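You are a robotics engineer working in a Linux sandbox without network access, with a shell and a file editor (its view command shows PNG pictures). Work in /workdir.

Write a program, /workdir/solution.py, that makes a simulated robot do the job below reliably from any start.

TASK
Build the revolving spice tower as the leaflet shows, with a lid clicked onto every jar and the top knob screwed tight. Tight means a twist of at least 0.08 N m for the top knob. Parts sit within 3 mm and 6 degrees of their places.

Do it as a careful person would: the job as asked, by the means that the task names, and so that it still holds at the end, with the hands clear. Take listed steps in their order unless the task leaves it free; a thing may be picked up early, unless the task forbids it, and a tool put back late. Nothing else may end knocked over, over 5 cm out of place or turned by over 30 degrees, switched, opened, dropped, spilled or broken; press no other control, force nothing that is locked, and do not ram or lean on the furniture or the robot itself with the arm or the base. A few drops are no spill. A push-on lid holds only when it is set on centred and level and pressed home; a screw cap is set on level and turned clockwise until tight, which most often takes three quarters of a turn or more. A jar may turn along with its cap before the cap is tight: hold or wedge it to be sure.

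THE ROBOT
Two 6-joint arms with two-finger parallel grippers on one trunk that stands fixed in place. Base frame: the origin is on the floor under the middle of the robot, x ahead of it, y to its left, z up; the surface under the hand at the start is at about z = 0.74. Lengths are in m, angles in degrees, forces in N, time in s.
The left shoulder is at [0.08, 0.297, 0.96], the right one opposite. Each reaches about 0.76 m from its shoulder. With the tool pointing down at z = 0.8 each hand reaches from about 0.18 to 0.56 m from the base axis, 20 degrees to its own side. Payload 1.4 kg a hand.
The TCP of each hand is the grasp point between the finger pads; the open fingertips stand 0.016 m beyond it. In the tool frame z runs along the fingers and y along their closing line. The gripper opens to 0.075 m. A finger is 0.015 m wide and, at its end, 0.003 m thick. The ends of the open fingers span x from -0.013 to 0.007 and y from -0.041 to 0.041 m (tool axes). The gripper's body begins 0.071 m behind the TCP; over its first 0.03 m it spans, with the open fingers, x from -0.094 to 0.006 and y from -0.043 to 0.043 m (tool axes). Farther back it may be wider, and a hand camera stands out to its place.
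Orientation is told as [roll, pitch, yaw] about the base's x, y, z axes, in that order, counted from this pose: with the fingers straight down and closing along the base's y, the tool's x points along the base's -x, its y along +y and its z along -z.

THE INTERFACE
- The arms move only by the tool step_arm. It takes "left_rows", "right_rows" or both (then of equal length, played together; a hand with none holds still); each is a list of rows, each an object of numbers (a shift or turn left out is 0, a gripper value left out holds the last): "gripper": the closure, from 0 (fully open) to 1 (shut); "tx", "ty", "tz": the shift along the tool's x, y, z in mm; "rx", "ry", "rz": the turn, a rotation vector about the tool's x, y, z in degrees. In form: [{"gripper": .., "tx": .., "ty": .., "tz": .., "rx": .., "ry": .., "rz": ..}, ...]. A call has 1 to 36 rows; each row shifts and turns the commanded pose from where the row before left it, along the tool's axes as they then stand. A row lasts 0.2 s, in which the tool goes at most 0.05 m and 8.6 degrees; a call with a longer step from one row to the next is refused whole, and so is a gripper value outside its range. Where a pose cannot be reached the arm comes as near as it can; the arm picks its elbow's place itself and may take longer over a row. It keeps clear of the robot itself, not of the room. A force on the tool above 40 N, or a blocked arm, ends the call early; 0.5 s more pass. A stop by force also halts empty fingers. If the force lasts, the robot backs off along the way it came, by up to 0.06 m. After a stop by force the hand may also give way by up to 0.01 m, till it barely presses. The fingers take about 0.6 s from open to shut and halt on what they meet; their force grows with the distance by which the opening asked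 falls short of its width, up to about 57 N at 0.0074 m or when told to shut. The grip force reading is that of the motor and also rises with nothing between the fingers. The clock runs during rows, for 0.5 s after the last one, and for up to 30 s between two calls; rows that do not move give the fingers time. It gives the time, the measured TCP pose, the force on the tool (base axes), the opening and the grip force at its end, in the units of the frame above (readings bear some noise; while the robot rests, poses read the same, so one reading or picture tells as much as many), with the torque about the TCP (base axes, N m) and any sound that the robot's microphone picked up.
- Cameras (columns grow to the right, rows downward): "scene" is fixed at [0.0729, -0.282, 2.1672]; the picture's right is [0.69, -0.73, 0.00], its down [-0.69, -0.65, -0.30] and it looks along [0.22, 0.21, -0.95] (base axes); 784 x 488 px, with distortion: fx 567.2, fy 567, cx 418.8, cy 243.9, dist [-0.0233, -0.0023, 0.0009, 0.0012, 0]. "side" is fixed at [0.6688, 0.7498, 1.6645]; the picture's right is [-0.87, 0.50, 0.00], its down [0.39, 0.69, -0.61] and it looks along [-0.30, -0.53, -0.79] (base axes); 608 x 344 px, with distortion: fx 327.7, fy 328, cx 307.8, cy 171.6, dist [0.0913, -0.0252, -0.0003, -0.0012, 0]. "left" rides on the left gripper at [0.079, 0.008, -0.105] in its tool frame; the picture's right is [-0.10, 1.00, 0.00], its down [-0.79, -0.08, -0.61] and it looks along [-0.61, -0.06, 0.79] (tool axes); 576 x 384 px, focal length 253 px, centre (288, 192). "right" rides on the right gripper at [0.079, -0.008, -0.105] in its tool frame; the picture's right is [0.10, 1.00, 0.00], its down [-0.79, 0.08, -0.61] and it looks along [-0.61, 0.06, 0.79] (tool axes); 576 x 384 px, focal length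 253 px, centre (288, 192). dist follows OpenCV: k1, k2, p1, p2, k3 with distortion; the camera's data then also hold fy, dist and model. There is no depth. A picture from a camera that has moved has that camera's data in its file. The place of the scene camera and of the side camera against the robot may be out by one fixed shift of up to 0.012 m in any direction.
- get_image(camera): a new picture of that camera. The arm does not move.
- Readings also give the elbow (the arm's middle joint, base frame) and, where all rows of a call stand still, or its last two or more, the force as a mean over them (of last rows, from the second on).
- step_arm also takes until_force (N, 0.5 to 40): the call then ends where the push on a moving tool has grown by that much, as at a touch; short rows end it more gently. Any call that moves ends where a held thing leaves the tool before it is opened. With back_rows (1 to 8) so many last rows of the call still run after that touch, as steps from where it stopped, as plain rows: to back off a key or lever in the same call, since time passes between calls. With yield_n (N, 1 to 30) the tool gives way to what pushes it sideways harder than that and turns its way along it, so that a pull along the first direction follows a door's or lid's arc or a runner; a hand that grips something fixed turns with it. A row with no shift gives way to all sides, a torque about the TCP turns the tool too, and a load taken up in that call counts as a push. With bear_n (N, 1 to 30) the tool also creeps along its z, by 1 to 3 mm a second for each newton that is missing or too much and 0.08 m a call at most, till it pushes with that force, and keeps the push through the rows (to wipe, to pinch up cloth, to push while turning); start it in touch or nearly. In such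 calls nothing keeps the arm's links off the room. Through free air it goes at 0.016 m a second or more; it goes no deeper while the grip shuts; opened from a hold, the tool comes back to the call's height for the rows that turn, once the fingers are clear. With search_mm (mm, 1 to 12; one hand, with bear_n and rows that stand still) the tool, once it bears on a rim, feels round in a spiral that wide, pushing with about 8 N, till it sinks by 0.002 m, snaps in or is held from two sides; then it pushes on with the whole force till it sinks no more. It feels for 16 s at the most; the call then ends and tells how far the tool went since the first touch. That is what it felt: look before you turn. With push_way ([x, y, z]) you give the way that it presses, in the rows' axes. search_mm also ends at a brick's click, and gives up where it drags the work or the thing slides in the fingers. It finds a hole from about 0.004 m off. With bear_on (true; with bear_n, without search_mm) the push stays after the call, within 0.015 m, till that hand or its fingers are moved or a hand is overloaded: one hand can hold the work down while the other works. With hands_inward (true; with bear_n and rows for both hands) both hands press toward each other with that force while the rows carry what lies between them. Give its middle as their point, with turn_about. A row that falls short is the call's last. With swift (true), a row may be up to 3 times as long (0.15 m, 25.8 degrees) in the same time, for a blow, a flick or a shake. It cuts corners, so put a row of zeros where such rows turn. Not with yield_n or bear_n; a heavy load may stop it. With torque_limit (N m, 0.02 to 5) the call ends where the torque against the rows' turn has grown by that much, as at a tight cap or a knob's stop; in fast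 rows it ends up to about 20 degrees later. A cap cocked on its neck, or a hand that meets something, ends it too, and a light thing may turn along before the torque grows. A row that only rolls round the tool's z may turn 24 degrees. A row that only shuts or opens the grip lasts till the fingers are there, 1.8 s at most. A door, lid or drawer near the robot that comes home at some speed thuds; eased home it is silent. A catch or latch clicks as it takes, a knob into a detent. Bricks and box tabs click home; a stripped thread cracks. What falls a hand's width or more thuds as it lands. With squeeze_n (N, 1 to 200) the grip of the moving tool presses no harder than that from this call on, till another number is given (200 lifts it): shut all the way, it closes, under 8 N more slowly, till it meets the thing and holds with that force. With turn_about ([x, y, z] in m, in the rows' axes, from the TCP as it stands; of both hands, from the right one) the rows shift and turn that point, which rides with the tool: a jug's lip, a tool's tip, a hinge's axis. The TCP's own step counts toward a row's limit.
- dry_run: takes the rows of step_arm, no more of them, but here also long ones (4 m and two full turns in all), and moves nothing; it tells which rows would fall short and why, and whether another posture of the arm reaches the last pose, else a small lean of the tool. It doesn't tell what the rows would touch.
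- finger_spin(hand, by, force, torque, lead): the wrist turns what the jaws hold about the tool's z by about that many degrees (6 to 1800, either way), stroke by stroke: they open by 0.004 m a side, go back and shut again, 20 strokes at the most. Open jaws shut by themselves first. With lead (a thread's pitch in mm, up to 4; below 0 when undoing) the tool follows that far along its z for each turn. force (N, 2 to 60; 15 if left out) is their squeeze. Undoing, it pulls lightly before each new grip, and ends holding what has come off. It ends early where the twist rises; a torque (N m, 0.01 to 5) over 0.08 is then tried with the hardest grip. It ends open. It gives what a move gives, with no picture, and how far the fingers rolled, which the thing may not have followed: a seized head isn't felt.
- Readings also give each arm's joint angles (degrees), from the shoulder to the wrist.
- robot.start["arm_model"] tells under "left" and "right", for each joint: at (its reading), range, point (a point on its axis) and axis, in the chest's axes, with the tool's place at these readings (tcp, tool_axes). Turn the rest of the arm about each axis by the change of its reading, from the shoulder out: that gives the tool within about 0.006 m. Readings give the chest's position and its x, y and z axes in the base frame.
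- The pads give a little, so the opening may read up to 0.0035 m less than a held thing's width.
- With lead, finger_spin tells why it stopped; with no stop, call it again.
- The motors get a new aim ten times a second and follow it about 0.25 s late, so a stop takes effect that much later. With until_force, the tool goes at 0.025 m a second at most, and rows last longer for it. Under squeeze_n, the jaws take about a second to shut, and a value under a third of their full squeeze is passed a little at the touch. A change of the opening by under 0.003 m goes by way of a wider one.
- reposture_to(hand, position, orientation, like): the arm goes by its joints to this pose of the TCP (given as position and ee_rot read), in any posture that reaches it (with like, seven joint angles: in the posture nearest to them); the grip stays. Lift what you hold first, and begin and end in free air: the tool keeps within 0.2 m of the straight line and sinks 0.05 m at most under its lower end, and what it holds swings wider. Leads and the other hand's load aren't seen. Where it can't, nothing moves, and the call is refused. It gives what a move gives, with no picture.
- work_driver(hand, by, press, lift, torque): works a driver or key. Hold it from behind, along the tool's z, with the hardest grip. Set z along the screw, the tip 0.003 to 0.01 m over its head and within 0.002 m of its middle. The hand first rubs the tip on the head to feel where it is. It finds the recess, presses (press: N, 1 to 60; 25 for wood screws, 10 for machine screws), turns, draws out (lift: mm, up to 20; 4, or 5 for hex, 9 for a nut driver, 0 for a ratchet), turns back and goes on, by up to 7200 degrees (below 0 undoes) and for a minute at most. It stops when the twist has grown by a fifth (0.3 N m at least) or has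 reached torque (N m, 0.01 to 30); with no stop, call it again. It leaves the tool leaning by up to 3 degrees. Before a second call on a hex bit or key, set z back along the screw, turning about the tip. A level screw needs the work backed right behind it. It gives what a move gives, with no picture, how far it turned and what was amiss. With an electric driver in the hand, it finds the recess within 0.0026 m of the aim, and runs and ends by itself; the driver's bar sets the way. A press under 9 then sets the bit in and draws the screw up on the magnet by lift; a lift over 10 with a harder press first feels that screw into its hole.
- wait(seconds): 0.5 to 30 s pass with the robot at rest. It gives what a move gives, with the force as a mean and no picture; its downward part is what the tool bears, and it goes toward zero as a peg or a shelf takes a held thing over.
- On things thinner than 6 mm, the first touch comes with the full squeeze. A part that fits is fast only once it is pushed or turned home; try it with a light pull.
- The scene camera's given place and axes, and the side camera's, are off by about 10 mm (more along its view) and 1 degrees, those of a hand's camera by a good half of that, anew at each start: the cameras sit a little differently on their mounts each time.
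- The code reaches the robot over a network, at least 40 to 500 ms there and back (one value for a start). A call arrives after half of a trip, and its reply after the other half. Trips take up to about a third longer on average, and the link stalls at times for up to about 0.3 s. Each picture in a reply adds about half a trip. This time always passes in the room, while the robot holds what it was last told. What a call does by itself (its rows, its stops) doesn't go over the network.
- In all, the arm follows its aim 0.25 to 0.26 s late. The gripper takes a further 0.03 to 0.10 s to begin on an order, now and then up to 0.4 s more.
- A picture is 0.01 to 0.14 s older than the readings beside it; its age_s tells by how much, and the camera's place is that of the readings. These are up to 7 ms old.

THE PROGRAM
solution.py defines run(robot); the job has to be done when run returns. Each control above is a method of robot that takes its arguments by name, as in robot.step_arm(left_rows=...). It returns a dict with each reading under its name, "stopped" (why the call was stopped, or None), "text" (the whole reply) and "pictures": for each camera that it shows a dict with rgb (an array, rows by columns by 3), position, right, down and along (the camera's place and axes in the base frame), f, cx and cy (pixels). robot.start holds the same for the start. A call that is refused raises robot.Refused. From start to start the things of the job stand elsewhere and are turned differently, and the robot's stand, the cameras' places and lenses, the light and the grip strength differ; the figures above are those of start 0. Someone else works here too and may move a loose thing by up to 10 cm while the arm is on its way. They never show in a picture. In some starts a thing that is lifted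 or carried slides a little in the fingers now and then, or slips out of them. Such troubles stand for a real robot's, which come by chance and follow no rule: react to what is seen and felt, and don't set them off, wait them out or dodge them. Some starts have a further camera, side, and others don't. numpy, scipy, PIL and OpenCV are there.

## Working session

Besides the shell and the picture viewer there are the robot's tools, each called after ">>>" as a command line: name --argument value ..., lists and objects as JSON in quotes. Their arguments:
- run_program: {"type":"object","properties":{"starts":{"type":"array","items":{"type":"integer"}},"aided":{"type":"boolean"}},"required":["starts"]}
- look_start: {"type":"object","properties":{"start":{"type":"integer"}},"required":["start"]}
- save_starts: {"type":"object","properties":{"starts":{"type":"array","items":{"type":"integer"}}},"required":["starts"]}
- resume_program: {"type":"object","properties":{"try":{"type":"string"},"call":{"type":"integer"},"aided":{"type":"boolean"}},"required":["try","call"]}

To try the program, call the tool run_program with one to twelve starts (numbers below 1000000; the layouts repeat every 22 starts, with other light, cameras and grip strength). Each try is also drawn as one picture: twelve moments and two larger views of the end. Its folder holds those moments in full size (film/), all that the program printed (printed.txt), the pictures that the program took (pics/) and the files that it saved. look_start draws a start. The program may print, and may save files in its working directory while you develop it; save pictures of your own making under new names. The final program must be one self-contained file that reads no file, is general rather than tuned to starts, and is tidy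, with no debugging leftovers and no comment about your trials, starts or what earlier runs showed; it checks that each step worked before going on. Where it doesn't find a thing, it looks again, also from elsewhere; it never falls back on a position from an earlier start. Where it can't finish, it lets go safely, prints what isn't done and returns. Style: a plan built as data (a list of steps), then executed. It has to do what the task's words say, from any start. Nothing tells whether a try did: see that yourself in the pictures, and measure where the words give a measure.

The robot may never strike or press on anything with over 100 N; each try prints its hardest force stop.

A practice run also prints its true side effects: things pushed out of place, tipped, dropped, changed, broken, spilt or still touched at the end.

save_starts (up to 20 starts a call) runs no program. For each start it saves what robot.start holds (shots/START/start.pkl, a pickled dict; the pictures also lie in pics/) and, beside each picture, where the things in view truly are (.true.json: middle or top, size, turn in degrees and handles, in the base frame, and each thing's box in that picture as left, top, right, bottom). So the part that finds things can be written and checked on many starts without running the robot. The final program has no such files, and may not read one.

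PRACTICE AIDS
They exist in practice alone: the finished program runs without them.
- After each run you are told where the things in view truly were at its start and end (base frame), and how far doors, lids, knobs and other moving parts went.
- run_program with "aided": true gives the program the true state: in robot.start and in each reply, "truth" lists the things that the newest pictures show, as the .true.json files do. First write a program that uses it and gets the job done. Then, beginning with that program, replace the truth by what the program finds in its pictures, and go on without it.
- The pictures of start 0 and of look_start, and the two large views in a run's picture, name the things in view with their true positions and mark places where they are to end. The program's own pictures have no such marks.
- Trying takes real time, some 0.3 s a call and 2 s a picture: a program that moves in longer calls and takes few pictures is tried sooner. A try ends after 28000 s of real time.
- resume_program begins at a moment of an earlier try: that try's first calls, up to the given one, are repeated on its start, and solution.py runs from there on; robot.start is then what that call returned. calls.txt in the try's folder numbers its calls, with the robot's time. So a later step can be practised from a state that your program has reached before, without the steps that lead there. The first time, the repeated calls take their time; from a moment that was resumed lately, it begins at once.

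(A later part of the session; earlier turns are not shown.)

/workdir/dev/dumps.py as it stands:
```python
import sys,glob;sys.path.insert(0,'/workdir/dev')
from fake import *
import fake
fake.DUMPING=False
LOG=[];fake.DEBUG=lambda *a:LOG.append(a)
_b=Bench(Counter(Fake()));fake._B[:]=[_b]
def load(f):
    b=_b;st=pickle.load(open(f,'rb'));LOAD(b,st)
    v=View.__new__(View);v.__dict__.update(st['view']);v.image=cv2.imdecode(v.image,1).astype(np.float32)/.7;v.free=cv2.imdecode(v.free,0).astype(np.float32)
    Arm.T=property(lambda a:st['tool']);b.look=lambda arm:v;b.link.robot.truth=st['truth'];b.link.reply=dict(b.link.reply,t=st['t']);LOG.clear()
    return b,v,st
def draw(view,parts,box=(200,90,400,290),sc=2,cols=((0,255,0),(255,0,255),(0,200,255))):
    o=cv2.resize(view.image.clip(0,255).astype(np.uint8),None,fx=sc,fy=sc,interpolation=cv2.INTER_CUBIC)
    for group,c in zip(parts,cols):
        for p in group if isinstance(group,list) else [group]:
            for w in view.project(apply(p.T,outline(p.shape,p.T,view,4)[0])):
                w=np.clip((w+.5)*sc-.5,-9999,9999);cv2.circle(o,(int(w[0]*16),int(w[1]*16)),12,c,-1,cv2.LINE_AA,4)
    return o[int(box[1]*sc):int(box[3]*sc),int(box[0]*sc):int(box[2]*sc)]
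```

```bash
cd /workdir; cat src/space.py src/grasps.py; cat dev/dbg.py dev/main.py dev/exp8.py dev/fake.py dev/mk.sh dev/lg.sh dev/tr.sh dev/ed.py
```

```text
# ---------------------------------------------------------------- keeping clear

JOINT_MARGIN = math.radians(3)
CHEST_CORNER, SHOULDER_RADIUS, SHOULDER_TOP = np.array([0.171, 0.435, 0.863]), 0.068, 1.025


def finger_balls():
    """Balls (x, y, z, radius) that fill a finger whose inner face is at y = 0."""
    balls = []
    for z in (14.5, 11, 7, 3, -2, -7, -13, -20, -28, -37, -47, -58):
        radius = np.interp(z, (-52, -16, -8, 14), (25, 10, 7, 3)) / 2
        back = np.interp(z, (-70, 12, 16), (-88, -9, -5))
        xs = np.linspace(back + radius, 6 - radius, int((6 - back) / max(1.3 * radius, 4)) + 1)
        balls += [(x, radius, z, radius) for x in xs]
    return np.array(balls) * MM


FINGER_BALLS = finger_balls()
PALM_BALLS = MM * np.vstack([grid(np.linspace(-87, -1, 10), np.linspace(-36, 36, 9), [-71], [7]),
                             grid([-74, -44, -14], [-25, 0, 25], [-92], [20]), grid([-44], [0], [-125, -166], [42])])
CAMERA_BALLS = MM * np.vstack([grid([89], [-4, 8, 20], [-121], [11.5]), grid([70], [0, 16], [-107], [17]),
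                               np.linspace((50, 6, -107, 18), (0, 0, -110, 12), 4)])


def part_balls(shape):
    """Points on a part's outside, as balls without size."""
    rings = [(x, y, outer, z) for x, y, outer, _, bottom, top in shape.tubes
             for z in np.linspace(bottom, top, 2 + int((top - bottom) / 0.015))]
    return np.array([(x + r * math.cos(a), y + r * math.sin(a), z, 0) for x, y, r, z in rings
                     for a in np.linspace(0, 2 * np.pi, 8 + int(r / 0.003), endpoint=False)])


def moved_balls(T, balls):
    return np.hstack([apply(T, balls[:, :3]), balls[:, 3:]])


def hand_balls(hand, gap):
    finger = FINGER_BALLS + (0, gap / 2, 0, 0)
    return np.vstack([finger, finger * (1, -1, 1, 1), PALM_BALLS, CAMERA_BALLS * (1, SIDE[hand], 1, 1)])


def room_from_chest(hand, q, balls):
    """How far the hand is from where the robot itself would halt it."""
    x, y, z = apply(chain(hand, q)[0], balls[:, :3]).T
    box = np.array([x, np.abs(y), z]) - CHEST_CORNER[:, None]
    column = np.array([np.hypot(x - 0.065, np.abs(y) - 0.3) - SHOULDER_RADIUS, z - SHOULDER_TOP])
    return min((np.linalg.norm(np.maximum(beyond, 0), axis=0) - balls[:, 3]).min() for beyond in (box, column))


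def distance_to(part, points):
    local = apply(inverse(part.T), points)[:, None]
    x, y, outer, inner, bottom, top = part.shape.tubes.T
    radial = np.hypot(local[..., 0] - x, local[..., 1] - y)
    aside = np.maximum(radial - outer, np.where(inner > 0, inner, -1) - radial)
    above = np.maximum(local[..., 2] - top, bottom - local[..., 2])
    return (np.hypot(np.maximum(aside, 0), np.maximum(above, 0)) + np.minimum(np.maximum(aside, above), 0)).min(1)


class Space:
    """The room that the table, the leaflet and these parts leave to an arm."""

    def __init__(self, site, parts):
        self.site, self.parts = site, list(parts)
        self.middles = np.array([part.middle for part in self.parts]).reshape(-1, 3)
        self.sizes = np.array([math.hypot(part.shape.radius, part.shape.height / 2) for part in self.parts])

    def headroom(self, balls):
        """The least distance from the balls to the table and the mat."""
        points = balls[:, :3]
        distances = [np.where(inside > 0, points[:, 2] - level, np.hypot(inside, np.maximum(points[:, 2] - level, 0)))
                     for inside, level in ((self.site.behind_front(points), TABLE_Z), (self.site.mat.depth(points), MAT_Z))]
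        return (np.minimum(*distances) - balls[:, 3]).min()

    def room(self, balls, enough=0.04):
        """The least distance from the balls to the leaflet and the parts."""
        points, radii = balls[:, :3], balls[:, 3]
        x, y, z = apply(inverse(self.site.leaflet), points).T
        back, height = LEAFLET_PROFILE[1]
        distances = [np.max([(z * back - x * height) / math.hypot(back, height), -x, np.abs(y) - LEAFLET_HALF, z - height], 0)]
        low, high = (points - radii[:, None]).min(0), (points + radii[:, None]).max(0)
        near = np.linalg.norm(self.middles - self.middles.clip(low, high), axis=1) < self.sizes + enough
        distances += [distance_to(self.parts[k], points) for k in np.nonzero(near)[0]]
        return min(enough, (np.min(distances, 0) - radii).min())

    def body(self, arm, q, balls):
        """The hand's balls and those of the forearm, where they are at these joint angles."""
        values = arm.calibration.values
        joints = apply(arm.calibration.seat(values), chain(arm.hand, q + values[:6])[1])
        forearm = np.hstack([np.linspace(joints[2], joints[3], 6), np.full((6, 1), 0.042)])
        return np.vstack([moved_balls(arm.calibration.tool(q), balls), forearm])

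    def clearance(self, arm, q, balls):
        body = self.body(arm, q, balls)
        return min(self.room(body), self.headroom(body), room_from_chest(arm.hand, q, balls) + 0.005)

    def route(self, arm, goal, balls, margin=0.025):
        """Joint angles through which the arm gets to the goal without touching anything."""
        ends = [arm.q, goal]
        nodes = ends + [q for end in ends for q in retreats(arm.hand, end) if self.clearance(arm, q, balls) > margin]
        room = [min(margin, self.clearance(arm, q, balls) - 0.003) for q in ends] + [margin] * len(nodes)
        lengths = np.array([[np.linalg.norm((a - b) * (5, 4, 4, 2.5, 2, 1)) + 0.5 for a in nodes] for b in nodes])
        clear = set()
        while True:
            previous = dijkstra(lengths, indices=0, return_predecessors=True)[1]
            if previous[1] < 0:
                raise Trouble(f"there is no free way for the {arm.hand} arm")
            way = [1]
            while way[0]:
                way.insert(0, previous[way[0]])
            for i, j in (leg for leg in zip(way, way[1:]) if leg not in clear):
                shares = np.linspace(0, 1, 3 + int(lengths[i, j] / 0.2))[1:-1]
                needed = np.minimum(margin, np.minimum(room[i] + 0.02 * shares * lengths[i, j],
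                                                       room[j] + 0.02 * (1 - shares) * lengths[i, j]))
                if any(self.clearance(arm, nodes[i] + share * (nodes[j] - nodes[i]), balls) < need
                       for share, need in zip(shares, needed)):
                    lengths[i, j] = lengths[j, i] = 0
                    break
                clear.add((i, j))
            else:
                return [nodes[k] for k in way[1:]]


def retreats(hand, q):
    """Joint angles with the tool raised, or drawn toward the shoulder, from where it is at q."""
    T = chain(hand, q)[0]
    inward = unit((shoulder(hand) - T[:3, 3]) * (1, 1, 0))
    poses = (shifted(T, UP * up + inward * back) for up in (0.02, 0.05, 0.1, 0.16, 0.24) for back in (-0.05, 0, 0.06, 0.14))
    raised = [q - np.radians([turn, lift, 0, 0, 0, 0]) for lift, turn in ((12, 0), (25, 0), (25, 20), (25, -20), (45, 0))]
    return ([q for q in (solve_joints(hand, T, JOINT_MARGIN) for T in poses) if q is not None]
            + [q for q in raised if q[1] > JOINT_LOW[1] + JOINT_MARGIN])

# ---------------------------------------------------------------- choosing grasps

FINGER_END = MM * np.array([(6, 0, 16), (-5, 0, 16), (-9, 0, 12)])
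HAND_CORNERS = MM * np.array([(89, 0, -121, 11), (-94, 43, -64, 0), (-94, -43, -64, 0), (6, 43, -64, 0), (6, -43, -64, 0)])
SPIN_ANGLES = np.radians(np.arange(-180, 180, 7.5))
SPINS = np.array([pose(rot_z(angle)) for angle in SPIN_ANGLES])

# Where the pads may go on each part: how far off its axis, the height of the fingers' lowest point (below zero:
# counted from the top, with the part upside down) and the width, all in mm, and what speaks against it.
GRIPS = {
    LARGE_CAROUSEL: [(46, 5.5, 51.4, 0), (0, 17, 24, 1)],
    SMALL_CAROUSEL: [(0, 34, 24, 0), (0, 45, 24, 0.5)],
    LARGE_JAR: [(0, 22, 44, 0), (0, 33, 44, 0.5), (0, 39, 44, 2), (0, 47.5, 40, 3), (0, -22, 44, 0)],
    SMALL_JAR: [(0, 18, 36, 0), (0, 26, 36, 0.5), (0, 31, 36, 2), (0, 38.5, 32, 3), (0, -16, 36, 0)],
    LARGE_LID: [(0, 2.2, 46, 0), (4, 2.2, 46, 3), (0, -2.2, 46, 0)],
    SMALL_LID: [(0, 2.2, 38, 0), (4, 2.2, 38, 3), (0, -2.2, 38, 0)],
    SPACER: [(0, 20, 22, 0), (0, 30, 22, 0), (0, 36, 22, 0.3), (0, 42, 22, 1.5), (2, 20, 22, 2)],
    KNOB: [(0, 11, 32, 0), (0, 16, 32, 1), (0, -2.2, 32, 0)],
}


class Grasp:
    """A way to hold a part: T is the tool's pose in the part's frame, with the fingers heading along x."""

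    def __init__(self, T, width, cost=0.0):
        self.T, self.width, self.cost = pose(level_axes(T).T) @ T, width, cost


@functools.cache
def grasps(shape):
    found, part = [], Part(shape, np.eye(4))
    for (off, lowest, width, cost), lean in itertools.product(GRIPS[shape], np.radians(np.arange(-88, 89, 4))):
        R = tool_pose((0, 0, 0), 0, lean)[:3, :3]
        T = pose(R, (-off * MM - (R @ PAD)[0], 0, abs(lowest) * MM - (FINGER_END @ R[2]).min()))
        if lowest < 0:
            T = shape.flip @ T
        balls = moved_balls(T, hand_balls("left", (width + 10) * MM))
        if (distance_to(part, balls[:, :3]) - balls[:, 3]).min() > 0.001:
            found.append(Grasp(T, width * MM, cost + abs(lean) / 2))
    return found


@functools.cache
def touches():
    """The ways to set the shut fingertips on a point, as grasps of nothing."""
    corners = np.vstack([FINGER_END + (0, side, 0) for side in (-0.003, 0.003)])
    turns = [rot_y(math.pi - lean) @ rot_z(roll) for lean, roll in np.radians(grid(range(0, 73, 4), range(-80, 81, 20)))]
    return [Grasp(pose(R, -R @ corners[corners @ R[2] < (corners @ R[2]).min() + 0.0003].mean(0)), 0.0) for R in turns]


def hooks(shape):
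    """The ways to lay the shut fingers across a part's top, with their tips just beyond its edge."""
    found = []
    for tip, aside in itertools.product(touches(), np.radians([-50, -25, 0, 25, 50])):
        if tip.T[2, 2] > -0.9:
            ahead = unit(tip.T[:3, 2] * (1, 1, 0))
            found.append(Grasp(shifted(tip.T, rot_z(aside) @ ahead * shape.radius + ahead * 0.005), 0.0))
    return found


def strain(arm, poses):
    """How awkward tool poses are: a swung or rolled wrist, a straight elbow, joints near their ends, mishaps."""
    values = arm.calibration.values
    q = joint_angles(arm.hand, inverse(arm.calibration.seat(values)) @ poses)
    left = np.minimum(spare(q), spare(q - values[:6]))
    cost = ((q[..., 4] - math.pi / 2) ** 2 + 0.3 * q[..., 5] ** 2 + ramp(q[..., 2], 1.3, 0.4) ** 2
            + 2 * (ramp(left, 0.35, 0) ** 2).sum(-1))
    for T in arm.mishaps:
        cost = cost + 2 * np.exp(-(((poses - T)[..., :3, :] / (0.3, 0.3, 0.3, 0.04)) ** 2).sum((-1, -2)))
    lowest = poses[..., 2, 3] + (poses[..., 2, :3] @ HAND_CORNERS[:, :3].T - HAND_CORNERS[:, 3]).min(-1)
    return np.where((left.min(-1) > JOINT_MARGIN) & (lowest > TABLE_Z), cost, np.inf)


class Reach:
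    """How an arm gets to a part's place: the tool's poses, from T there to the one above, and the opening."""

    def __init__(self, stop, grasp, spin, gap):
        self.arm, self.grasp, self.gap = stop.arm, grasp, gap
        self.place = stop.place @ spin
        self.poses = stop.tool_poses(spin, grasp.T)
        self.T, self.above = self.poses[0], self.poses[-1]


class Stop:
    """A pose in which a part is taken up or put down, and how easily an arm gets there.

    costs has a row for each grasp and a column for each spin of it about the part's axis. way lists the
    part's poses from there on out, each as a shift and a change in the part's own frame.
    """

    def __init__(self, arm, space, place, options, way, extra=0.0):
        self.arm, self.space, self.place, self.grasps, self.way, self.gaps = arm, space, place, options, way, {}
        poses = self.tool_poses(SPINS, np.array([grasp.T for grasp in options])[:, None])
        askew = np.abs(poses[0, ..., 2, 1])
        self.costs = strain(arm, poses).max(0) + 12 * askew ** 2 + extra
        self.costs[(askew > 0.5) & (options[0].width > 0)] = np.inf

    def tool_poses(self, spin, grasp):
        return np.array([shifted(self.place, shift) @ spin @ change @ grasp for shift, change in self.way])

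    def room(self, poses, gap):
        balls, room = hand_balls(self.arm.hand, gap), 0.012
        for start, end in zip(poses, poses[1:]):
            twist = difference(end, start)
            for share in np.linspace(0, 1, 2 + int(np.linalg.norm(twist[:3]) / 0.025)):
                q = self.arm.calibration.joints(nudged(start, share * twist))
                if q is None or self.space.headroom(body := self.space.body(self.arm, q, balls)) < 0.0005:
                    return 0
                room = min(self.space.room(body, room), 0.0012 + room_from_chest(self.arm.hand, q, balls) / 3)
                if room < 0.0018:
                    return 0
        return room

    def confirm(self, row):
        """Checks a grasp's easiest spins for room till one stays the easiest; tells if nothing changed."""
        before, grasp, costs = len(self.gaps), self.grasps[row], self.costs[row]
        while np.isfinite(costs.min()) and (row, column := costs.argmin()) not in self.gaps:
            poses, choices = self.tool_poses(SPINS[column], grasp.T), [(np.inf, 0)]
            for play, cost in ((0.01, 0.4), (0.018, 0)):
                gap = min(grasp.width + play, FULL_GAP)
                if not (room := self.room(poses, gap)):
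                    break
                choices.append((cost + 2 * ramp(room, 0.012, 0) ** 2, gap))
            cost, self.gaps[row, column] = min(choices)
            costs[column] += cost
        return len(self.gaps) == before

    def reach(self, row=0):
        self.confirm(row)
        column = self.costs[row].argmin()
        if np.isinf(self.costs[row, column]):
            return None
        return Reach(self, self.grasps[row], SPINS[column], self.gaps[row, column])


def straight_up(shape):
    return [(0, np.eye(4)), (UP * (0.03 + shape.height / 2), np.eye(4))]


def easiest(stops):
    """The reach that costs least at any of these stops, or None."""
    while stops:
        stop = min(stops, key=lambda stop: stop.costs.min())
        if stop.confirm(row := stop.costs.min(1).argmin()):
            return stop.reach(row)
    return None


def cheapest_carries(stops):
    """The cost and the (take, put) reaches that bring a part from the first place to the last, or None.

    stops has a row for each place and a column for each arm; the part may rest at the places between.
    """
    options = stops[0][0].grasps
    fees = np.tile([1.2 + grasp.cost / 2 for grasp in options], len(stops[0]))
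    while True:
        links = np.array([np.concatenate([stop.costs.min(1) for stop in row]) for row in stops]) + fees
        graph = np.zeros((sum(links.shape),) * 2)
        graph[:len(stops), len(stops):] = np.where(np.isinf(links), 0, links)
        costs, onward = dijkstra(graph, directed=False, indices=len(stops) - 1, return_predecessors=True)
        if np.isinf(costs[0]):
            return None
        visits, place = [], 0
        while (hold := onward[place]) >= 0:
            arm, row = divmod(hold - len(stops), len(options))
            visits += [(stops[place][arm], row), (stops[place := onward[hold]][arm], row)]
        if all([stop.confirm(row) for stop, row in visits]):
            reaches = [stop.reach(row) for stop, row in visits]
            return costs[0], list(zip(reaches[::2], reaches[1::2]))


def viewpoint(arm, space, target, turn=0.0, height=0.23):
    """Joint angles from which the hand's camera looks down at a place as steeply as it can, or None."""
    balls = hand_balls(arm.hand, FULL_GAP)
    for lean in np.radians(np.arange(-5, 61, 5)):
        for share in (1, 0.5, 0):
            T = tool_pose((0, 0, target[2] + height), bearing(arm.hand, target) + share * turn, lean)
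            camera = T @ arm.calibration.mount
            ray = camera[:3, :3] @ (0, -0.4, 1)
            T = shifted(T, target - camera[:3, 3] - ray * (target[2] - camera[2, 3]) / ray[2])
            q = arm.calibration.joints(T, 2 * JOINT_MARGIN)
            if q is not None and q[2] > math.radians(42) and space.clearance(arm, q, balls) > 0.025:
                return q
    return None

import pickle, os, time, traceback
from PIL import Image
np.set_printoptions(precision=2, suppress=True, linewidth=200)
_B = []; CAP = [2700]
def DEBUG(*a):
    with open('log.txt', 'a') as f: print('%.0f' % _B[0].link.reply['t'] if _B else '', *[round(float(x),3) if isinstance(x,(float,np.floating)) else x for x in a], file=f)
def SAVE(bench, name, quiet=False, **more):
    st = dict(arms={h: dict(values=a.calibration.values, mount=a.calibration.mount, gains=a.gains, aim=a.aim, way=a.way, lag=a.lag.__dict__, command=a.command, width=a.width, hold=a.hold, held=bench.parts.index(a.held) if a.held else None) for h, a in bench.arms.items()},
              parts=[(p.shape.name, {k:v for k,v in p.__dict__.items() if k!='shape'}) for p in bench.parts], mat=bench.site.mat.T, site={k: v for k, v in bench.site.__dict__.items() if k != 'mat' and not (quiet and k == 'floor')},
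              out=bench.out.hand if bench.out else None, overhead=bench.overhead.T, t=bench.link.reply['t'], q=[a.q for a in bench.arms.values()], n=bench.link.robot.n, traces=bench.traces, **more)
    pickle.dump(st, open(name + '.pkl', 'wb')); quiet or DEBUG('=== saved', name, 'call', bench.link.robot.n)
def LOAD(bench, st):
    bench.site = Site.__new__(Site); bench.site.__dict__.update(st['site']); bench.site.mat = Mat(st['mat'])
    bench.parts = []; bench.traces = st.get('traces', [])
    for n, d in st['parts']:
        p = Part([s for s in SHAPES if s.name == n][0], None); p.__dict__.update(d); bench.parts.append(p)
    for h, d in st['arms'].items():
        a = bench.arms[h]; a.calibration.values, a.calibration.mount = d['values'], d['mount']
        a.gains, a.aim, a.way, a.hold, a.width = d['gains'], d['aim'], d['way'], d['hold'], d.get('width'); a.held = None if d['held'] is None else bench.parts[d['held']]
        a.lag.__dict__.update(d.get('lag', {})); a.command = d.get('command', chain(h, a.aim)[0])
    bench.out = bench.arms.get(st['out']); bench.overhead = View.__new__(View); bench.overhead.T = st['overhead']
def KEEP(bench, views):
    SAVE(bench, 'search%04.0f' % bench.link.reply['t'], views=[{**v.__dict__, 'image': v.image.astype(np.float16), 'free': v.free > .5} for v in views])
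def LAG(arm, before):
    with open('lag.pkl', 'ab') as f: pickle.dump((arm.hand, before, arm.q, arm.aim, arm.way, arm.held.shape.name if arm.held else None, arm.lag.values.copy()), f)
def LEAN(T):
    z = T[:3, 2] @ level_axes(T); return round(math.degrees(math.atan2(z[0], -z[2])))
class Counter:
    def __init__(self, robot): self.r = robot; self.n = 0; self.start = robot.start; self.Refused = robot.Refused; self.truth=None
    def __getattr__(self, k):
        def f(**kw):
            self.n += 1; r = getattr(self.r, k)(**kw)
            if r.get('t', 0) > CAP[0]: raise KeyError('time cap')
            self.truth = r.get('truth', self.truth)
            extra = {k: v for k, v in r.items() if k not in self.known and not k.startswith(('left', 'right', 'chest'))}
            if extra: DEBUG('EXTRA', extra)
            if k!='get_image' and not r['text'].startswith('t:'): DEBUG('TEXT', r['text'].split('\nt:')[0][:200])
            return r
        return f
    known = {'stops so far', 'taken', 'stopped', 'text', 't', 'truth', 'pictures'}
def TRUTH(bench, *names, near=None):
    bench.link.picture('scene')
    for t in bench.link.robot.truth or []:
        if any(n in t['name'] for n in names) and (near is None or np.linalg.norm(np.array(t['centre'][:2]) - near[:2]) < .1): DEBUG('  truth', t['name'], t['centre'], t['yaw'], t['tilt'], t['foot_top_z'])
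def SNAP(view, parts, name):
    o = cv2.resize(view.image.clip(0, 255).astype(np.uint8), None, fx=2, fy=2, interpolation=cv2.INTER_CUBIC)
    for p in parts:
        for w in view.project(apply(p.T, outline(p.shape, p.T, view, 4)[0])):
            w = np.clip(w * 2 + .5, -9999, 9999); cv2.circle(o, (int(w[0] * 16), int(w[1] * 16)), 12, (0, 255, 0), -1, cv2.LINE_AA, 4)
    Image.fromarray(o).save('s%04.0f_%s.jpg' % (_B[0].link.reply['t'], name.replace(' ', '_')), quality=88)
def DUMP(bench, kind, view, **more):
    if not DUMPING: return
    v = {**view.__dict__, 'image': cv2.imencode('.png', (view.image * .7).clip(0, 255).round().astype(np.uint8))[1], 'free': cv2.imencode('.png', (view.free > .5).astype(np.uint8))[1]}
    SAVE(bench, 'd%04.0f_%s' % (bench.link.reply['t'], kind), quiet=True, view=v, truth=bench.link.robot.truth, tool=bench.arms[view.camera].T if view.camera in bench.arms else None, **more)
DUMPING = True
def ERR(bench, part, arm):
    ts = [t for t in bench.link.robot.truth or [] if np.linalg.norm(np.array(t['centre']) - part.middle) < .02]
    if not ts: return ''
    t = min(ts, key=lambda t: np.linalg.norm(np.array(t['centre']) - part.middle))
    return 'err %s %.0f/%.0f' % (((np.array(t['centre']) - part.middle) @ level_axes(arm.T) * 1e3).round(), t['tilt'], math.degrees(math.acos(min(part.axis[2], 1))))

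def RESUME(b):
    import glob
    _B.append(b);t=b.link.reply['t']
    if t>1:
        for f in sorted(glob.glob('/workdir/runs/*/p*.pkl'),reverse=True):
            st=pickle.load(open(f,'rb'))
            if 'q' in st and abs(st['t']-t)<40 and np.abs(np.array(st['q'])-[a.q for a in b.arms.values()]).max()<.004: break
        else: raise ValueError('no state')
        LOAD(b,st);b.link.robot.n=st['n'];DEBUG('resumed',f,st['t'])
_run=run
def run(robot):
    if robot.start['t']>1: robot.start.setdefault('pictures',{}).update({h:robot.get_image(camera=h)['pictures'][h] for h in SIDE})
    try: _run(Counter(robot));DEBUG('END')
    except BaseException: DEBUG(traceback.format_exc())

def execute(tower, step):
    if step is not PLAN[0]: return
    bench=tower.bench; CAP[0]=520
    if not bench.parts: bench.survey(); tower.found()
    far=lambda p:min(np.linalg.norm((p.place-shoulder(h))[:2]) for h in SIDE)
    for k in range(5):
      try:
        lid=max(bench.loose(LARGE_LID)+bench.loose(SMALL_LID),key=far); DEBUG('far',far(lid),lid.place)
        reach=easiest([Stop(arm,bench.space(lid),lid.T,grasps(lid.shape),straight_up(lid.shape),np.array([[g.cost] for g in grasps(lid.shape)])) for arm in bench.arms.values()])
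        if reach and k:
            DEBUG('pick',LEAN(reach.T),reach.grasp.cost); pick(bench,lid,reach); raise KeyError
        draw_near(bench,lid); bench.search()
      except Trouble as t: DEBUG('TROUBLE',t)
    raise Trouble('done')
# runs solution.py offline against a perfect kinematic robot with recorded pictures: catches slips of the pen
import sys,pickle,os;sys.path[:0]=['/workdir/dev'];os.makedirs('/tmp/fk',exist_ok=True);os.chdir('/tmp/fk');open('log.txt','w')
exec(compile(open('/workdir/solution.py').read(),'/workdir/solution.py','exec'))
class Fake:
    class Refused(Exception): pass
    def __init__(s):
        s.d=pickle.load(open('/workdir/runs/005_start22/data.pkl','rb'));s.start=s.d['start'];s.T={h:read_pose(s.start,h) for h in SIDE};s.g={h:.075 for h in SIDE};s.t=0;s.k=0
    def rep(s):
        r=dict(t=s.t,stopped=None,text='t:')
        for h,T in s.T.items():
            r[h+'_position']=T[:3,3];r[h+'_ee_rot']=Rotation.from_matrix(T[:3,:3]@rot_y(math.pi)).as_euler('xyz',degrees=True);r[h+'_joint angles']=np.insert(np.degrees(solve_joints(h,T,-1)),2,0)
            r[h+'_finger_gap']=s.g[h];r[h+'_finger_force']=0;r[h+'_force']=[0,0,0];r[h+'_moment']=[0,0,0]
        return r
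    def step_arm(s,left_rows=(),right_rows=(),**k):
        for h,rows in(('left',left_rows),('right',right_rows)):
            for w in rows:
                v=np.array([w.get(k,0) for k in('tx','ty','tz','rx','ry','rz')],float);assert np.linalg.norm(v[:3])<=50 and np.linalg.norm(v[3:])<=8.6,v
                s.T[h]=s.T[h]@pose(rot(np.radians(v[3:])),v[:3]/1e3);s.t+=.2
                if 'gripper' in w:s.g[h]=.075*(1-w['gripper'])
        s.t+=.8;return s.rep()
    def reposture_to(s,hand,position,orientation,like):
        s.T[hand]=read_pose({hand+'_position':position,hand+'_ee_rot':orientation},hand);return s.rep()
    def get_image(s,camera):
        S=[x for x in s.d['shots'] if x['cam']==camera and x['tag']!='grip'];s.k+=1;return dict(pictures={camera:S[s.k%len(S)]['pic']})
if __name__=='__main__':
    def survey(b):
        import glob
        LOAD(b,pickle.load(open((glob.glob(f'/workdir/runs/{sys.argv[1]}/survey.pkl')+[f'/workdir/runs/{sys.argv[1]}/{(sys.argv[2:] or ["p01"])[0]}.pkl'])[0],'rb')))
        for a in b.arms.values(): b.link.robot.r.T[a.hand]=a.command
        b.link.reply=b.link.robot.r.rep()
    Bench.survey=survey;sight=lambda *a:None;match=lambda p,v,o,s=np.zeros((1,3)):.8-np.abs(s).sum(1)
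    Lag.at=lambda s,q,w:np.zeros(6);holds=lambda a:True;SNAP=lambda *a:0;Link.clicked=True;Tower.see=lambda s,*a,**k:True
    Arm.gap=property(lambda a:a.width if a.held else a.link.reply[a.hand+'_finger_gap'])
    np.ptp=lambda a:0;DUMPING=False
    t0=time.time();run(Fake());print(open('log.txt').read(),'real',time.time()-t0)
cd /workdir; cat src/{kin,shapes,vision,calibration,survey,finder,arm,space,grasps,bench,tower,handling,job}.py dev/dbg.py dev/main.py "$@" > solution.py
# usage: lg.sh run [grep -E pattern]
sed -E 's/\[ +/[/g;s/ +\]/]/g;s/ +/ /g;s/, /,/g;s/-0\.0\b/0/g;s/\.0\b//g;s/([0-9])\. /\1 /g;s/([0-9])\.\]/\1]/g' /workdir/runs/$1/log.txt | grep -E "${2:-.}"
# usage: tr.sh RUNPREFIX : troubles per run, with the number of parts built
for d in /workdir/runs/$1_*; do r=$(basename $d); echo "## $r"; bash /workdir/dev/lg.sh $r "TROUBLE|===|FORGET| search |Error" | awk '/===/{if ($4 ~ /^p/) p=substr($4,1,3);next} {t=$1; $1=""; sub(/TROUBLE /,""); k=p $0; if (k==last) {n++} else {if (last) print t0, last, (n>1?"x" n:""); last=k;n=1;t0=t}} END{if (last) print t0,last,(n>1?"x" n:"")}' | sed "s/'//g" | cut -c1-${2:-150}; done
def sub(f,*pairs):
    f=f if '/' in f else '/workdir/src/'+f+'.py';s=open(f).read()
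    for a,b in pairs:
        assert s.count(a)==1,(f,s.count(a),a); s=s.replace(a,b)
    open(f,'w').write(s)
def span(f,a,b,new):
    f=f if '/' in f else '/workdir/src/'+f+'.py';s=open(f).read();assert s.count(a)==1,(f,s.count(a),a);i=s.index(a);j=s.index(b,i+1) if b else len(s)
    open(f,'w').write(s[:i]+new+s[j:])
```

```bash
cd /workdir; cat src/bench.py src/tower.py
```

```text
# ---------------------------------------------------------------- the bench and what lies on it

# Places to look at: ahead of the mat's middle, to the arm's own side, and the turn of the view in degrees.
SURVEY = ((-0.18, 0.46, 20), (0.02, 0.48, -20), (0.2, 0.38, 10), (0.12, 0.18, -20),
          (-0.02, 0.25, 25), (-0.19, 0.27, -20), (-0.19, 0.06, 15), (0.02, 0.0, 0))
TOWER_ROOM = Shape("room for the tower", "brown", 0, [(0, 0, 130, 0, 0, 180)])
FAINT = 0.36


def sight_axes(arm, ray, steepness=1.0):
    """Axes of which x and y cross a line of sight, y as the fingers close; a small steepness lays x flatter."""
    closing = arm.T[:3, 1]
    depth = unit(np.cross(np.cross(closing, ray) * (1, 1, steepness), closing))
    return np.c_[np.cross(closing, depth), closing, depth]


class Bench:
    """The two arms, and what they know of the things before them."""

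    def __init__(self, robot):
        self.link = Link(robot)
        self.arms = {hand: Arm(self.link, hand) for hand in SIDE}
        self.parts, self.traces = [], []
        self.site = self.overhead = self.out = None

    def space(self, *without):
        return Space(self.site, [part for part in self.parts if part not in without])

    def loose(self, shape=None):
        held = [arm.held for arm in self.arms.values()]
        return [part for part in self.parts if part.seat is None and part not in held and shape in (None, part.shape)]

    @property
    def holder(self):
        return next((arm for arm in self.arms.values() if arm.held), None)

    def lack(self, shape):
        return shape.count - sum(part.shape is shape for part in self.parts)

    def missing(self):
        return [shape for shape in SHAPES for _ in range(self.lack(shape))]

    def forget(self, part):
        """Gives a part up as lost, and notes where to look for it first."""
        DEBUG("FORGET", part.shape.name, part.place)
        self.parts.remove(part)
        self.traces.append(part.place)

    @staticmethod
    def rest(arm):
        side = SIDE[arm.hand]
        return solve_joints(arm.hand, tool_pose((0.12, 0.56 * side, 1.0), math.radians(75) * side, math.radians(10)))

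    def go(self, arm, q, space=None):
        """Takes an arm, with what it holds, to these joint angles; the other one makes way first."""
        if self.out not in (None, arm):
            self.park()
        self.out = arm
        balls = hand_balls(arm.hand, arm.gap)
        if arm.held:
            balls = np.vstack([balls, moved_balls(arm.hold, part_balls(arm.held.shape))])
        arm.travel((space or self.space(arm.held)).route(arm, q, balls))

    def park(self, space=None):
        if self.out:
            self.go(self.out, self.rest(self.out), space)
            self.out.synchronise()
            self.out = None

    def look(self, arm):
        view = arm.look()
        arm.calibration.cover_hand(view, arm.gap + 0.008 * bool(arm.held))
        if arm.held:
            arm.held.T = arm.T @ arm.hold
        return view

    def look_down(self):
        picture = self.link.picture("scene")
        view = View("scene", picture, wood_gains([np.float32(picture["rgb"])]))
        view.T = (self.overhead or view).T
        return view

    def tour(self, arm, space, sights):
        """The hand's views of these places, each given with the turn from which it is seen."""
        views = []
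        for place, turn in sights:
            if (q := viewpoint(arm, space, place, math.radians(turn) * SIDE[arm.hand])) is not None:
                self.go(arm, q, space)
                views.append(arm.look())
        return views

    @staticmethod
    def round_trip(arm, mat):
        return [(apply(mat.T, (ahead, aside * SIDE[arm.hand], 0)), turn) for ahead, aside, turn in SURVEY]

    def survey(self):
        """Looks the bench over from both hands, calibrates the arms on what they see and finds the parts."""
        for arm in self.arms.values():
            arm.follow(np.linspace(arm.q, self.rest(arm), 20)[1:])
            arm.synchronise(0.02)
        overhead = self.look_down()
        mat = find_mat(overhead)
        if mat is None:
            raise Trouble("the mat is not to be seen")
        space, views = Space(Site(overhead, mat), [Part(TOWER_ROOM, mat.T)]), [overhead]
        for arm in self.arms.values():
            own = self.tour(arm, space, self.round_trip(arm, mat))
            self.park(space)
            arm.gains = wood_gains([view.image for view in own])
            arm.calibration.fit_mount(own)
            for view in own:
                view.image *= arm.gains
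                view.T = arm.calibration.tool(view.q, view.drive) @ arm.calibration.mount
                arm.calibration.cover_hand(view, FULL_GAP)
            views += own
        survey = Survey(views, {hand: arm.calibration for hand, arm in self.arms.items()}, mat)
        survey.begin(overhead)
        self.site, self.overhead = Site(overhead, mat), overhead
        for view in views:
            self.site.cover_leaflet(view)
        self.parts = find_parts(self.site, views, self.missing())
        S = survey.polish({part: self.site.slack(part) for part in self.parts}, (4, 3, 2.5))
        DEBUG("survey", len(views), len(self.parts), np.median(np.abs(np.concatenate([s.misses()[0] for s in S]))))

    def search(self, *doubted):
        """Looks for the missing parts, and for more of the doubted shapes: where they last were, or else all over."""
        views, traces, self.traces = [], self.traces, []
        for arm in sorted(self.arms.values(), key=lambda arm: arm is not self.out):
            sights = [(np.r_[place[:2] + shift, MAT_Z], turn) for place in traces if place[1] * SIDE[arm.hand] > 0
                      for shift, turn in (((0.03, 0), 30), ((-0.07, 0), 0), ((0.03, 0), -30))]
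            if sights or not traces:
                arm.fingers(FULL_GAP)
                for view in self.tour(arm, self.space(), sights or self.round_trip(arm, self.site.mat)):
                    arm.calibration.cover_hand(view, FULL_GAP)
                    views.append(view)
        self.park()
        views.append(self.look_down())
        for view in views:
            self.site.cover_leaflet(view)
        KEEP(self, views)
        for part in self.loose():
            near = [view for view in best_views(views, part.middle) if np.linalg.norm(view.eye - part.middle) < 0.45]
            if len(near) > 1 and match(part, near, self.parts, level_shifts(0.003, MM)).max() < FAINT:
                DEBUG("not confirmed", part.shape.name, part.place)
                self.parts.remove(part)
        found = find_parts(self.site, views, [*self.missing(), *doubted], self.parts)
        self.parts += found
        DEBUG("search", len(views), [(p.shape.name, p.place.round(3).tolist(), p.axis.round(2).tolist()) for p in found], [s.name for s in self.missing()])

    def see_loose(self, arm, part):
        """Corrects a part's place by a close view, or gives the part up where the view does not show it."""
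        view, expected = self.look(arm), part.T
        DUMP(self, "loose", view, part=self.parts.index(part))
        axes = sight_axes(arm, part.middle - view.eye, 0.15)
        line = np.arange(-7, 8) * MM
        slide_to_match(part, [view], self.parts, grid(line, line, [0]) @ axes.T)
        if len(part.shape.pockets) or abs(part.axis[2]) < 0.7:
            fit_pose(part, [view], self.parts, (0.001, 0.001, FIRM, FIRM, FIRM, 0.05))
        score = fit_pose(part, [view], self.parts, (0.002, 0.002, FIRM, FIRM, FIRM, FIRM), frame=pose(axes, part.place))
        DEBUG("hover", part.shape.name, score, (difference(part.T, expected)[:3] @ level_axes(arm.T) * 1e3).round(1))
        if score < 0.55: SNAP(view, [part], "hover")
        if score < FAINT:
            part.T = expected
            self.forget(part)
            raise Trouble(f"the {part.shape.name} is no longer where it was")

    def see_held(self, arm):
        """Measures how the held part sits in the fingers; it may have slid or swung between them.

        In the hand's shade it has no telling colour or glints, and only a tall part's sides tell how far off it is.
        """
        view, part = self.look(arm), Part(copy.copy(arm.held.shape), arm.held.T)
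        DUMP(self, "held", view)
        part.shape.painted, part.shape.glints, tall = 0, (), part.shape.height > 0.04
        axes, pads, others = sight_axes(arm, part.middle - view.eye), apply(arm.T, PAD), self.space(arm.held).parts
        slides, guesses = grid(np.arange(-14, 14.1, 0.7), [0], np.arange(-12, 13, 2)) * MM, []
        doubt = np.abs(slides) @ (8, 0, 10 if tall else 40) + 0.1 * (np.abs(slides[:, 0]) > 0.004)
        for swing in np.radians(np.arange(-60, 61, 3)):
            T = turned(part.T, pads, axes[:, 1] * swing)
            scores = match(Part(part.shape, T), [view], others, slides @ axes.T) - doubt
            guesses.append((scores.max() - 0.25 * bool(swing) - 0.12 * abs(swing), 0.02 if swing else 0.0015,
                            shifted(T, axes @ slides[scores.argmax()])))
        _, play, part.T = max(guesses, key=lambda guess: guess[0])
        slack = (0.001, 0.0005, 0.001 if tall else 0.0001, 0.003, play, 0.003)
        score = fit_pose(part, [view], others, slack, frame=pose(axes, pads))
        DEBUG("held", score, (d := difference(part.T, arm.held.T).reshape(2, 3) @ level_axes(arm.T) * [[1e3], [57.3]]).ravel().round(1)[[0, 2, 4]], ERR(self, part, arm))
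        if np.abs(d).max() > 3 or score < .4: SNAP(view, [part], "slid")
        arm.held.T, arm.hold = part.T, inverse(arm.T) @ part.T
        return view

    def free_spots(self, part, count):
        """Level places, well apart, where there is most room to put a part down."""
        mat, space = self.site.mat, self.space(part)
        spots = apply(mat.T, grid(np.arange(-0.27, 0.13, 0.02), np.arange(-0.5, 0.51, 0.02), [0]))
        spots[:, 2] = self.site.ground(spots)
        size = max(part.shape.radius, part.shape.height / 2)
        spots = spots[(np.abs(mat.depth(spots)) > size + 0.02) & (self.site.inside_table(spots) > size + 0.05)]
        room = np.min([np.linalg.norm((spots - middle)[:, :2], axis=1) - min(extent, 0.08)
                       for middle, extent in zip(space.middles, space.sizes)], 0) - size
        liking = np.minimum(room, 0.07) + 0.01 * (spots[:, 2] == MAT_Z) - 0.03 * np.hypot(spots[:, 0] - 0.4, spots[:, 1] / 2)
        chosen = []
        for spot in spots[room > 0.012][np.argsort(-liking[room > 0.012])]:
            if len(chosen) < count and all(np.linalg.norm(spot - other) > 0.07 for other in chosen):
                chosen.append(spot)
        return chosen

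# ---------------------------------------------------------------- the tower

POCKET_FLOOR, POCKET_DEPTH, LID_DEPTH = 0.004, 0.011, 0.0075
ROD_SHOULDER, ROD_TOP = 0.168, 0.178
ROD_SEATS = {LARGE_CAROUSEL: 0.018, SPACER: 0.048, SMALL_CAROUSEL: 0.103, KNOB: ROD_SHOULDER}
JARS = {LARGE_LID: LARGE_JAR, SMALL_LID: SMALL_JAR}


class Tower:
    """What is built so far, taken as one body that turns with its top carousel."""

    def __init__(self, bench):
        self.bench, self.confirmed = bench, False

    def built(self, *shapes):
        return [part for part in self.bench.parts if part.seat is not None and (not shapes or part.shape in shapes)]

    @property
    def foot(self):
        return self.built(FOOT)[0]

    @property
    def tier(self):
        return max(self.built(FOOT, LARGE_CAROUSEL, SMALL_CAROUSEL), key=lambda part: part.seat[2, 3])

    @property
    def riders(self):
        """The jars and lids of the top carousel."""
        floor = self.tier.seat[2, 3]
        return [part for part in self.built(*JARS, *JARS.values()) if part.seat[2, 3] > floor]

    def found(self):
        """Takes the foot, where it stands, for the tower's first part."""
        if self.bench.missing():
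            self.bench.search()
        if not self.bench.loose(FOOT):
            raise Trouble("the foot is not to be seen")
        self.bench.loose(FOOT)[0].seat = np.eye(4)

    def stand(self, T):
        for part in self.built():
            part.T = T @ part.seat

    def add(self, part, seat):
        """Books a part as built in; a carousel keeps the turn that it has."""
        spin = upright(inverse(self.foot.T) @ part.T)[:3, :3] if len(part.shape.pockets) else seat[:3, :3]
        part.seat = pose(spin, seat[:3, 3])
        self.stand(self.foot.T)
        self.confirmed = False

    def free_seats(self, shape):
        """The poses on the foot where such a part is still wanted; off the rod, x points to the rod."""
        if shape in ROD_SEATS:
            return [pose(None, UP * ROD_SEATS[shape])]
        if shape in JARS:
            seats = [shifted(jar.seat, UP * (jar.shape.height - LID_DEPTH)) for jar in self.built(JARS[shape])]
        else:
            seats = [self.tier.seat @ pose(rot_z(math.atan2(-y, -x)), (x, y, POCKET_FLOOR))
                     for x, y in self.tier.shape.pockets[:, :2]]
        return [seat for seat in seats if all(np.abs(seat - part.seat)[:3, 3].max() > 0.01 for part in self.built(shape))]

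    def angle(self, place, arm):
        """The angle about the rod from where an arm's shoulder is to a place."""
        x, y, _ = place - self.foot.place
        return wrapped(math.atan2(-y, -x) - bearing(arm.hand, self.foot.place))

    def nearest_seat(self, shape, arm):
        """The free seat that faces an arm most, and the turn of the carousel that it still needs, if any."""
        turn, seat = min(((-self.angle(apply(self.foot.T, seat[:3, 3]), arm), seat) for seat in self.free_seats(shape)),
                         key=lambda option: abs(option[0]))
        return seat, turn if self.riders and shape not in ROD_SEATS and abs(turn) > math.radians(20) else 0.0

    def likeness(self, view, parts, shifts=np.zeros((1, 3))):
        weights = [math.sqrt(len(open_edges(view, part, self.bench.parts)[0])) + 1e-6 for part in parts]
        return np.average([match(part, [view], self.bench.parts, shifts) for part in parts], 0, weights)

    def see(self, view, span=0.009, swing=12):
        """Corrects the tower's place and turn by a view, if that shows it plainly, and tells whether it does.

        It is sought within span metres and swing degrees; the bare rod tells only how far aside it stands.
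        """
        DUMP(self.bench, "tower", view)
        foot, before, others = self.foot, self.foot.T, self.bench.parts
        borne = [part for part in (self.tier, *self.riders) if part is not foot]
        broad = sum((np.hypot(*(apply(part.seat, open_edges(view, part, others)[0])[:, :2].T)) > 0.02).sum()
                    for part in (foot, *borne)) > 60
        turning = broad and bool(borne)
        axes = rot_z(math.atan2(*(foot.place - view.eye)[1::-1]))
        shifts = np.unique(level_shifts(span, max(0.0015, span / 40)) * (broad, 1, 1), axis=0) @ axes.T
        level = pose(upright(foot.T)[:3, :3], (*self.tier.place[:2], self.bench.site.ground(foot.place)))
        guesses = []
        for turn in np.radians(np.arange(-swing, swing + 1, 4) if turning else [0]):
            self.stand(level @ pose(rot_z(turn)))
            scores = self.likeness(view, [foot, *borne], shifts) - 0.03 * np.linalg.norm(shifts, axis=1) / span
            guesses.append((scores.max() - 0.05 * abs(turn), shifted(foot.T, shifts[scores.argmax()])))
        self.stand(max(guesses, key=lambda guess: guess[0])[1])
        slack = (0.003, 0.003, 0.001, 0.003, 0.003, 0.1 if turning else FIRM) if broad else (FIRM, 0.003, 0.001, FIRM, FIRM, FIRM)
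        fit_pose(foot, [view], others, slack, (5, 4, 3, 2.5), pose(axes, self.tier.place), borne)
        self.stand(foot.T)
        score = self.likeness(view, [foot, *borne])[0]
        DEBUG("tower" if broad else "rod", score, (difference(foot.T, before).reshape(2, 3) @ axes * [[1e3], [57.3]]).ravel().round(1)[[0, 1, 2, 5]])
        if score < .45: SNAP(view, [foot, *borne], "tower")
        if score < FAINT:
            self.stand(before)
        return score >= FAINT

    def confirm(self, view):
        """Makes sure of the tower's place by a view or, failing that, from overhead with the arms out of the way."""
        if not self.see(view) and not self.confirmed:
            self.bench.park()
            view = self.bench.look_down()
            self.see(view, 0.12, 0)
            self.see(view, swing=44)
            self.confirmed = True
            raise Trouble("the tower did not show where it was")

    def check(self, part, view, felt):
        """Gives up a part that does not show in its seat, unless it was felt there and turns up nowhere else."""
        bench, rises = self.bench, range(-2, 10 if part.shape is KNOB else 5)
        score = match(part, [view], bench.parts, grid([-1, 0, 1], [-1, 0, 1], rises) * MM).max()
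        DEBUG("placed", part.shape.name, score, felt)
        SNAP(view, [part], "placed " + part.shape.name)
        if score > (FAINT if felt else PLAIN):
            return
        if felt:
            bench.traces.append(part.place)
            bench.search(part.shape)
            if bench.lack(part.shape) >= 0:
                return
        bench.forget(part)
        raise Trouble(f"the {part.shape.name} has not stayed in its place")

    def sweep(self, arm, turn, extra):
        """The stop for shut fingertips that lead the top carousel round by its plate, between two pockets."""
        tier, back = self.tier, pose(None, (-0.025, 0, 0.04))
        tips = [Grasp(shifted(tip.T, (0.011 - tier.shape.radius, 0, POCKET_FLOOR)), 0.0)
                for tip in touches() if abs(tip.T[2, 1]) < 0.01 and tip.T[0, 2] > 0.45]
        turns = [pose(rot_z(angle)) for angle in np.linspace(0, turn, 3 + int(abs(turn) / 0.1))]
        return Stop(arm, self.bench.space(tier, *self.riders), tier.T, tips, [(0, T) for T in (back, *turns, turns[-1] @ back)],
                    np.where(np.abs(np.cos(2 * SPIN_ANGLES)) > 0.01, np.inf, extra))

    def revolve(self, turn):
        """Turns the top carousel by this angle, or by as much of it as one sweep can."""
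        bench = self.bench
        swings = {float(np.clip(turn, -limit, limit)) for limit in np.radians([110, 60, 35])}
        reach = easiest([self.sweep(arm, swing, 0.6 * (arm is not bench.out) - 2 * abs(swing))
                         for arm in bench.arms.values() for swing in swings])
        if reach is None:
            raise Trouble("no arm can turn the carousel")
        arm, (above, *poses, clear) = reach.arm, reach.poses
        DEBUG("revolve", arm.hand, math.degrees(turn), math.degrees(difference(poses[-1], poses[0])[5]), LEAN(above))
        bench.go(arm, arm.joints(above))
        arm.fingers(FULL_GAP)
        before = self.foot.T
        self.confirm(bench.look(arm))
        arm.fingers(0)
        poses = [shifted(T, self.foot.place - before[:3, 3]) for T in poses]
        arm.glide(poses[0], 0.005)
        arm.follow([arm.joints(T) for T in (poses[0], *poses)], down=2)
        DEBUG("swept", (difference(arm.T, poses[-1])[:3] @ level_axes(arm.T) * 1e3).round(1))
        arm.bear()
        self.stand(poses[-1] @ inverse(poses[0]) @ self.foot.T)
        arm.glide(clear)
        arm.fingers(FULL_GAP)
        self.see(bench.look(arm), swing=32)
```

```bash
cd /workdir; bash dev/mk.sh; timeout 250 python dev/fake.py 019_start47 p18 2>&1 | tail -40 | cut -c1-200; cat dev/far3.py
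```

```text
132 held 0.8 [0. 0. 0.] 
136 descend [[-0.0, -0.0, -0.1]]
137 hook 0.75 [ 5.5 -0.   5.4] [-8.7  0.  -4.1] no catch
143 placed yellow lid 0.8 True
143 === saved p20_ call 70
143 plan top knob [0.22 0.13 0.74] [-0.  0.  1.] 4.036 [('right', 32, 32, 32)]
160 hover top knob 0.8 [0. 0. 0.]
163 descend [[-0.0, -0.0, 0.0]]
164 grip 32.0 32.0
166 held 0.8 [0. 0. 0.] 
171 held 0.8 [0. 0. 0.] 
173 descend [[-0.0, -0.1, 0.0]]
187 knob -1.0 [-1.1 -0.   0. ] 0.0
194 placed top knob 0.8 True
194 === saved p21_ call 94
210 stroke 0 False 0
212 placed top knob 0.8 True
212 TROUBLE the top knob is not tight ['tighten']
212 === saved p21_ call 105
232 stroke 0 False 0
234 placed top knob 0.8 True
234 TROUBLE the top knob is not tight ['tighten']
234 === saved p21_ call 116
254 stroke 0 False 0
256 placed top knob 0.8 True
256 TROUBLE the top knob is not tight ['tighten']
256 === saved p21_ call 127
276 stroke 0 False 0
278 placed top knob 0.8 True
278 TROUBLE the top knob is not tight ['tighten']
278 === saved p21_ call 138
298 stroke 0 False 0
300 placed top knob 0.8 True
300 TROUBLE the top knob is not tight ['tighten']
300 === saved p21_ call 149
320 stroke 0 False 0
322 placed top knob 0.8 True
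322 TROUBLE the top knob is not tight ['tighten']
330 END
 real 4.738930940628052
from dumps import *
from dumps import _b as b
for f in ('019_start58/p09','019_start48/p18'):
    LOAD(b,pickle.load(open('/workdir/runs/%s.pkl'%f,'rb')))
    far=lambda p:min(np.linalg.norm((p.place-shoulder(h))[:2]) for h in SIDE)
    part=max(b.loose(LARGE_LID)+b.loose(SMALL_LID),key=far);arm=b.arms['left' if part.place[1]>0 else 'right']
    print(f,far(part),part.place,arm.calibration.values[18:24]*1e3,np.degrees(arm.calibration.values[:6]),apply(inverse(b.site.leaflet),part.place))
    inward=unit((shoulder(arm.hand)-part.place)*(1,1,0));options=hooks(part.shape);stroke=inward*.05
    behind=np.array([SPINS[:,:3,:3]@unit(apply(h.T,FINGER_END[0])*(1,1,0))@-inward for h in options])
    for back in (0,.004,.008,.012,.02):
        way=[(s,np.eye(4)) for s in (0,stroke,stroke+UP*.03,UP*.03)]
        s=Stop(arm,b.space(part),pose(None,part.top+inward*back),options,way,np.where(behind>0,12*(1-behind),np.inf));ok=np.isfinite(s.costs)
        print(back,ok.sum(),behind[ok].max() if ok.any() else 0,end=' ');t=time.time();r=easiest([s])
        if r: print(np.degrees(arm.joints(r.T)).round(),(apply(r.T,(0,0,.016))-r.place[:3,3])@rot_z(bearing(arm.hand,part.place))*1e3,round(math.degrees(math.acos(-r.T[2,2]))),end='')
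        g=easiest([Stop(arm,b.space(part),shifted(part.T,inward*back),grasps(part.shape),straight_up(part.shape))])
        print(round(time.time()-t,1),g and (LEAN(g.T),g.grasp.cost))
```

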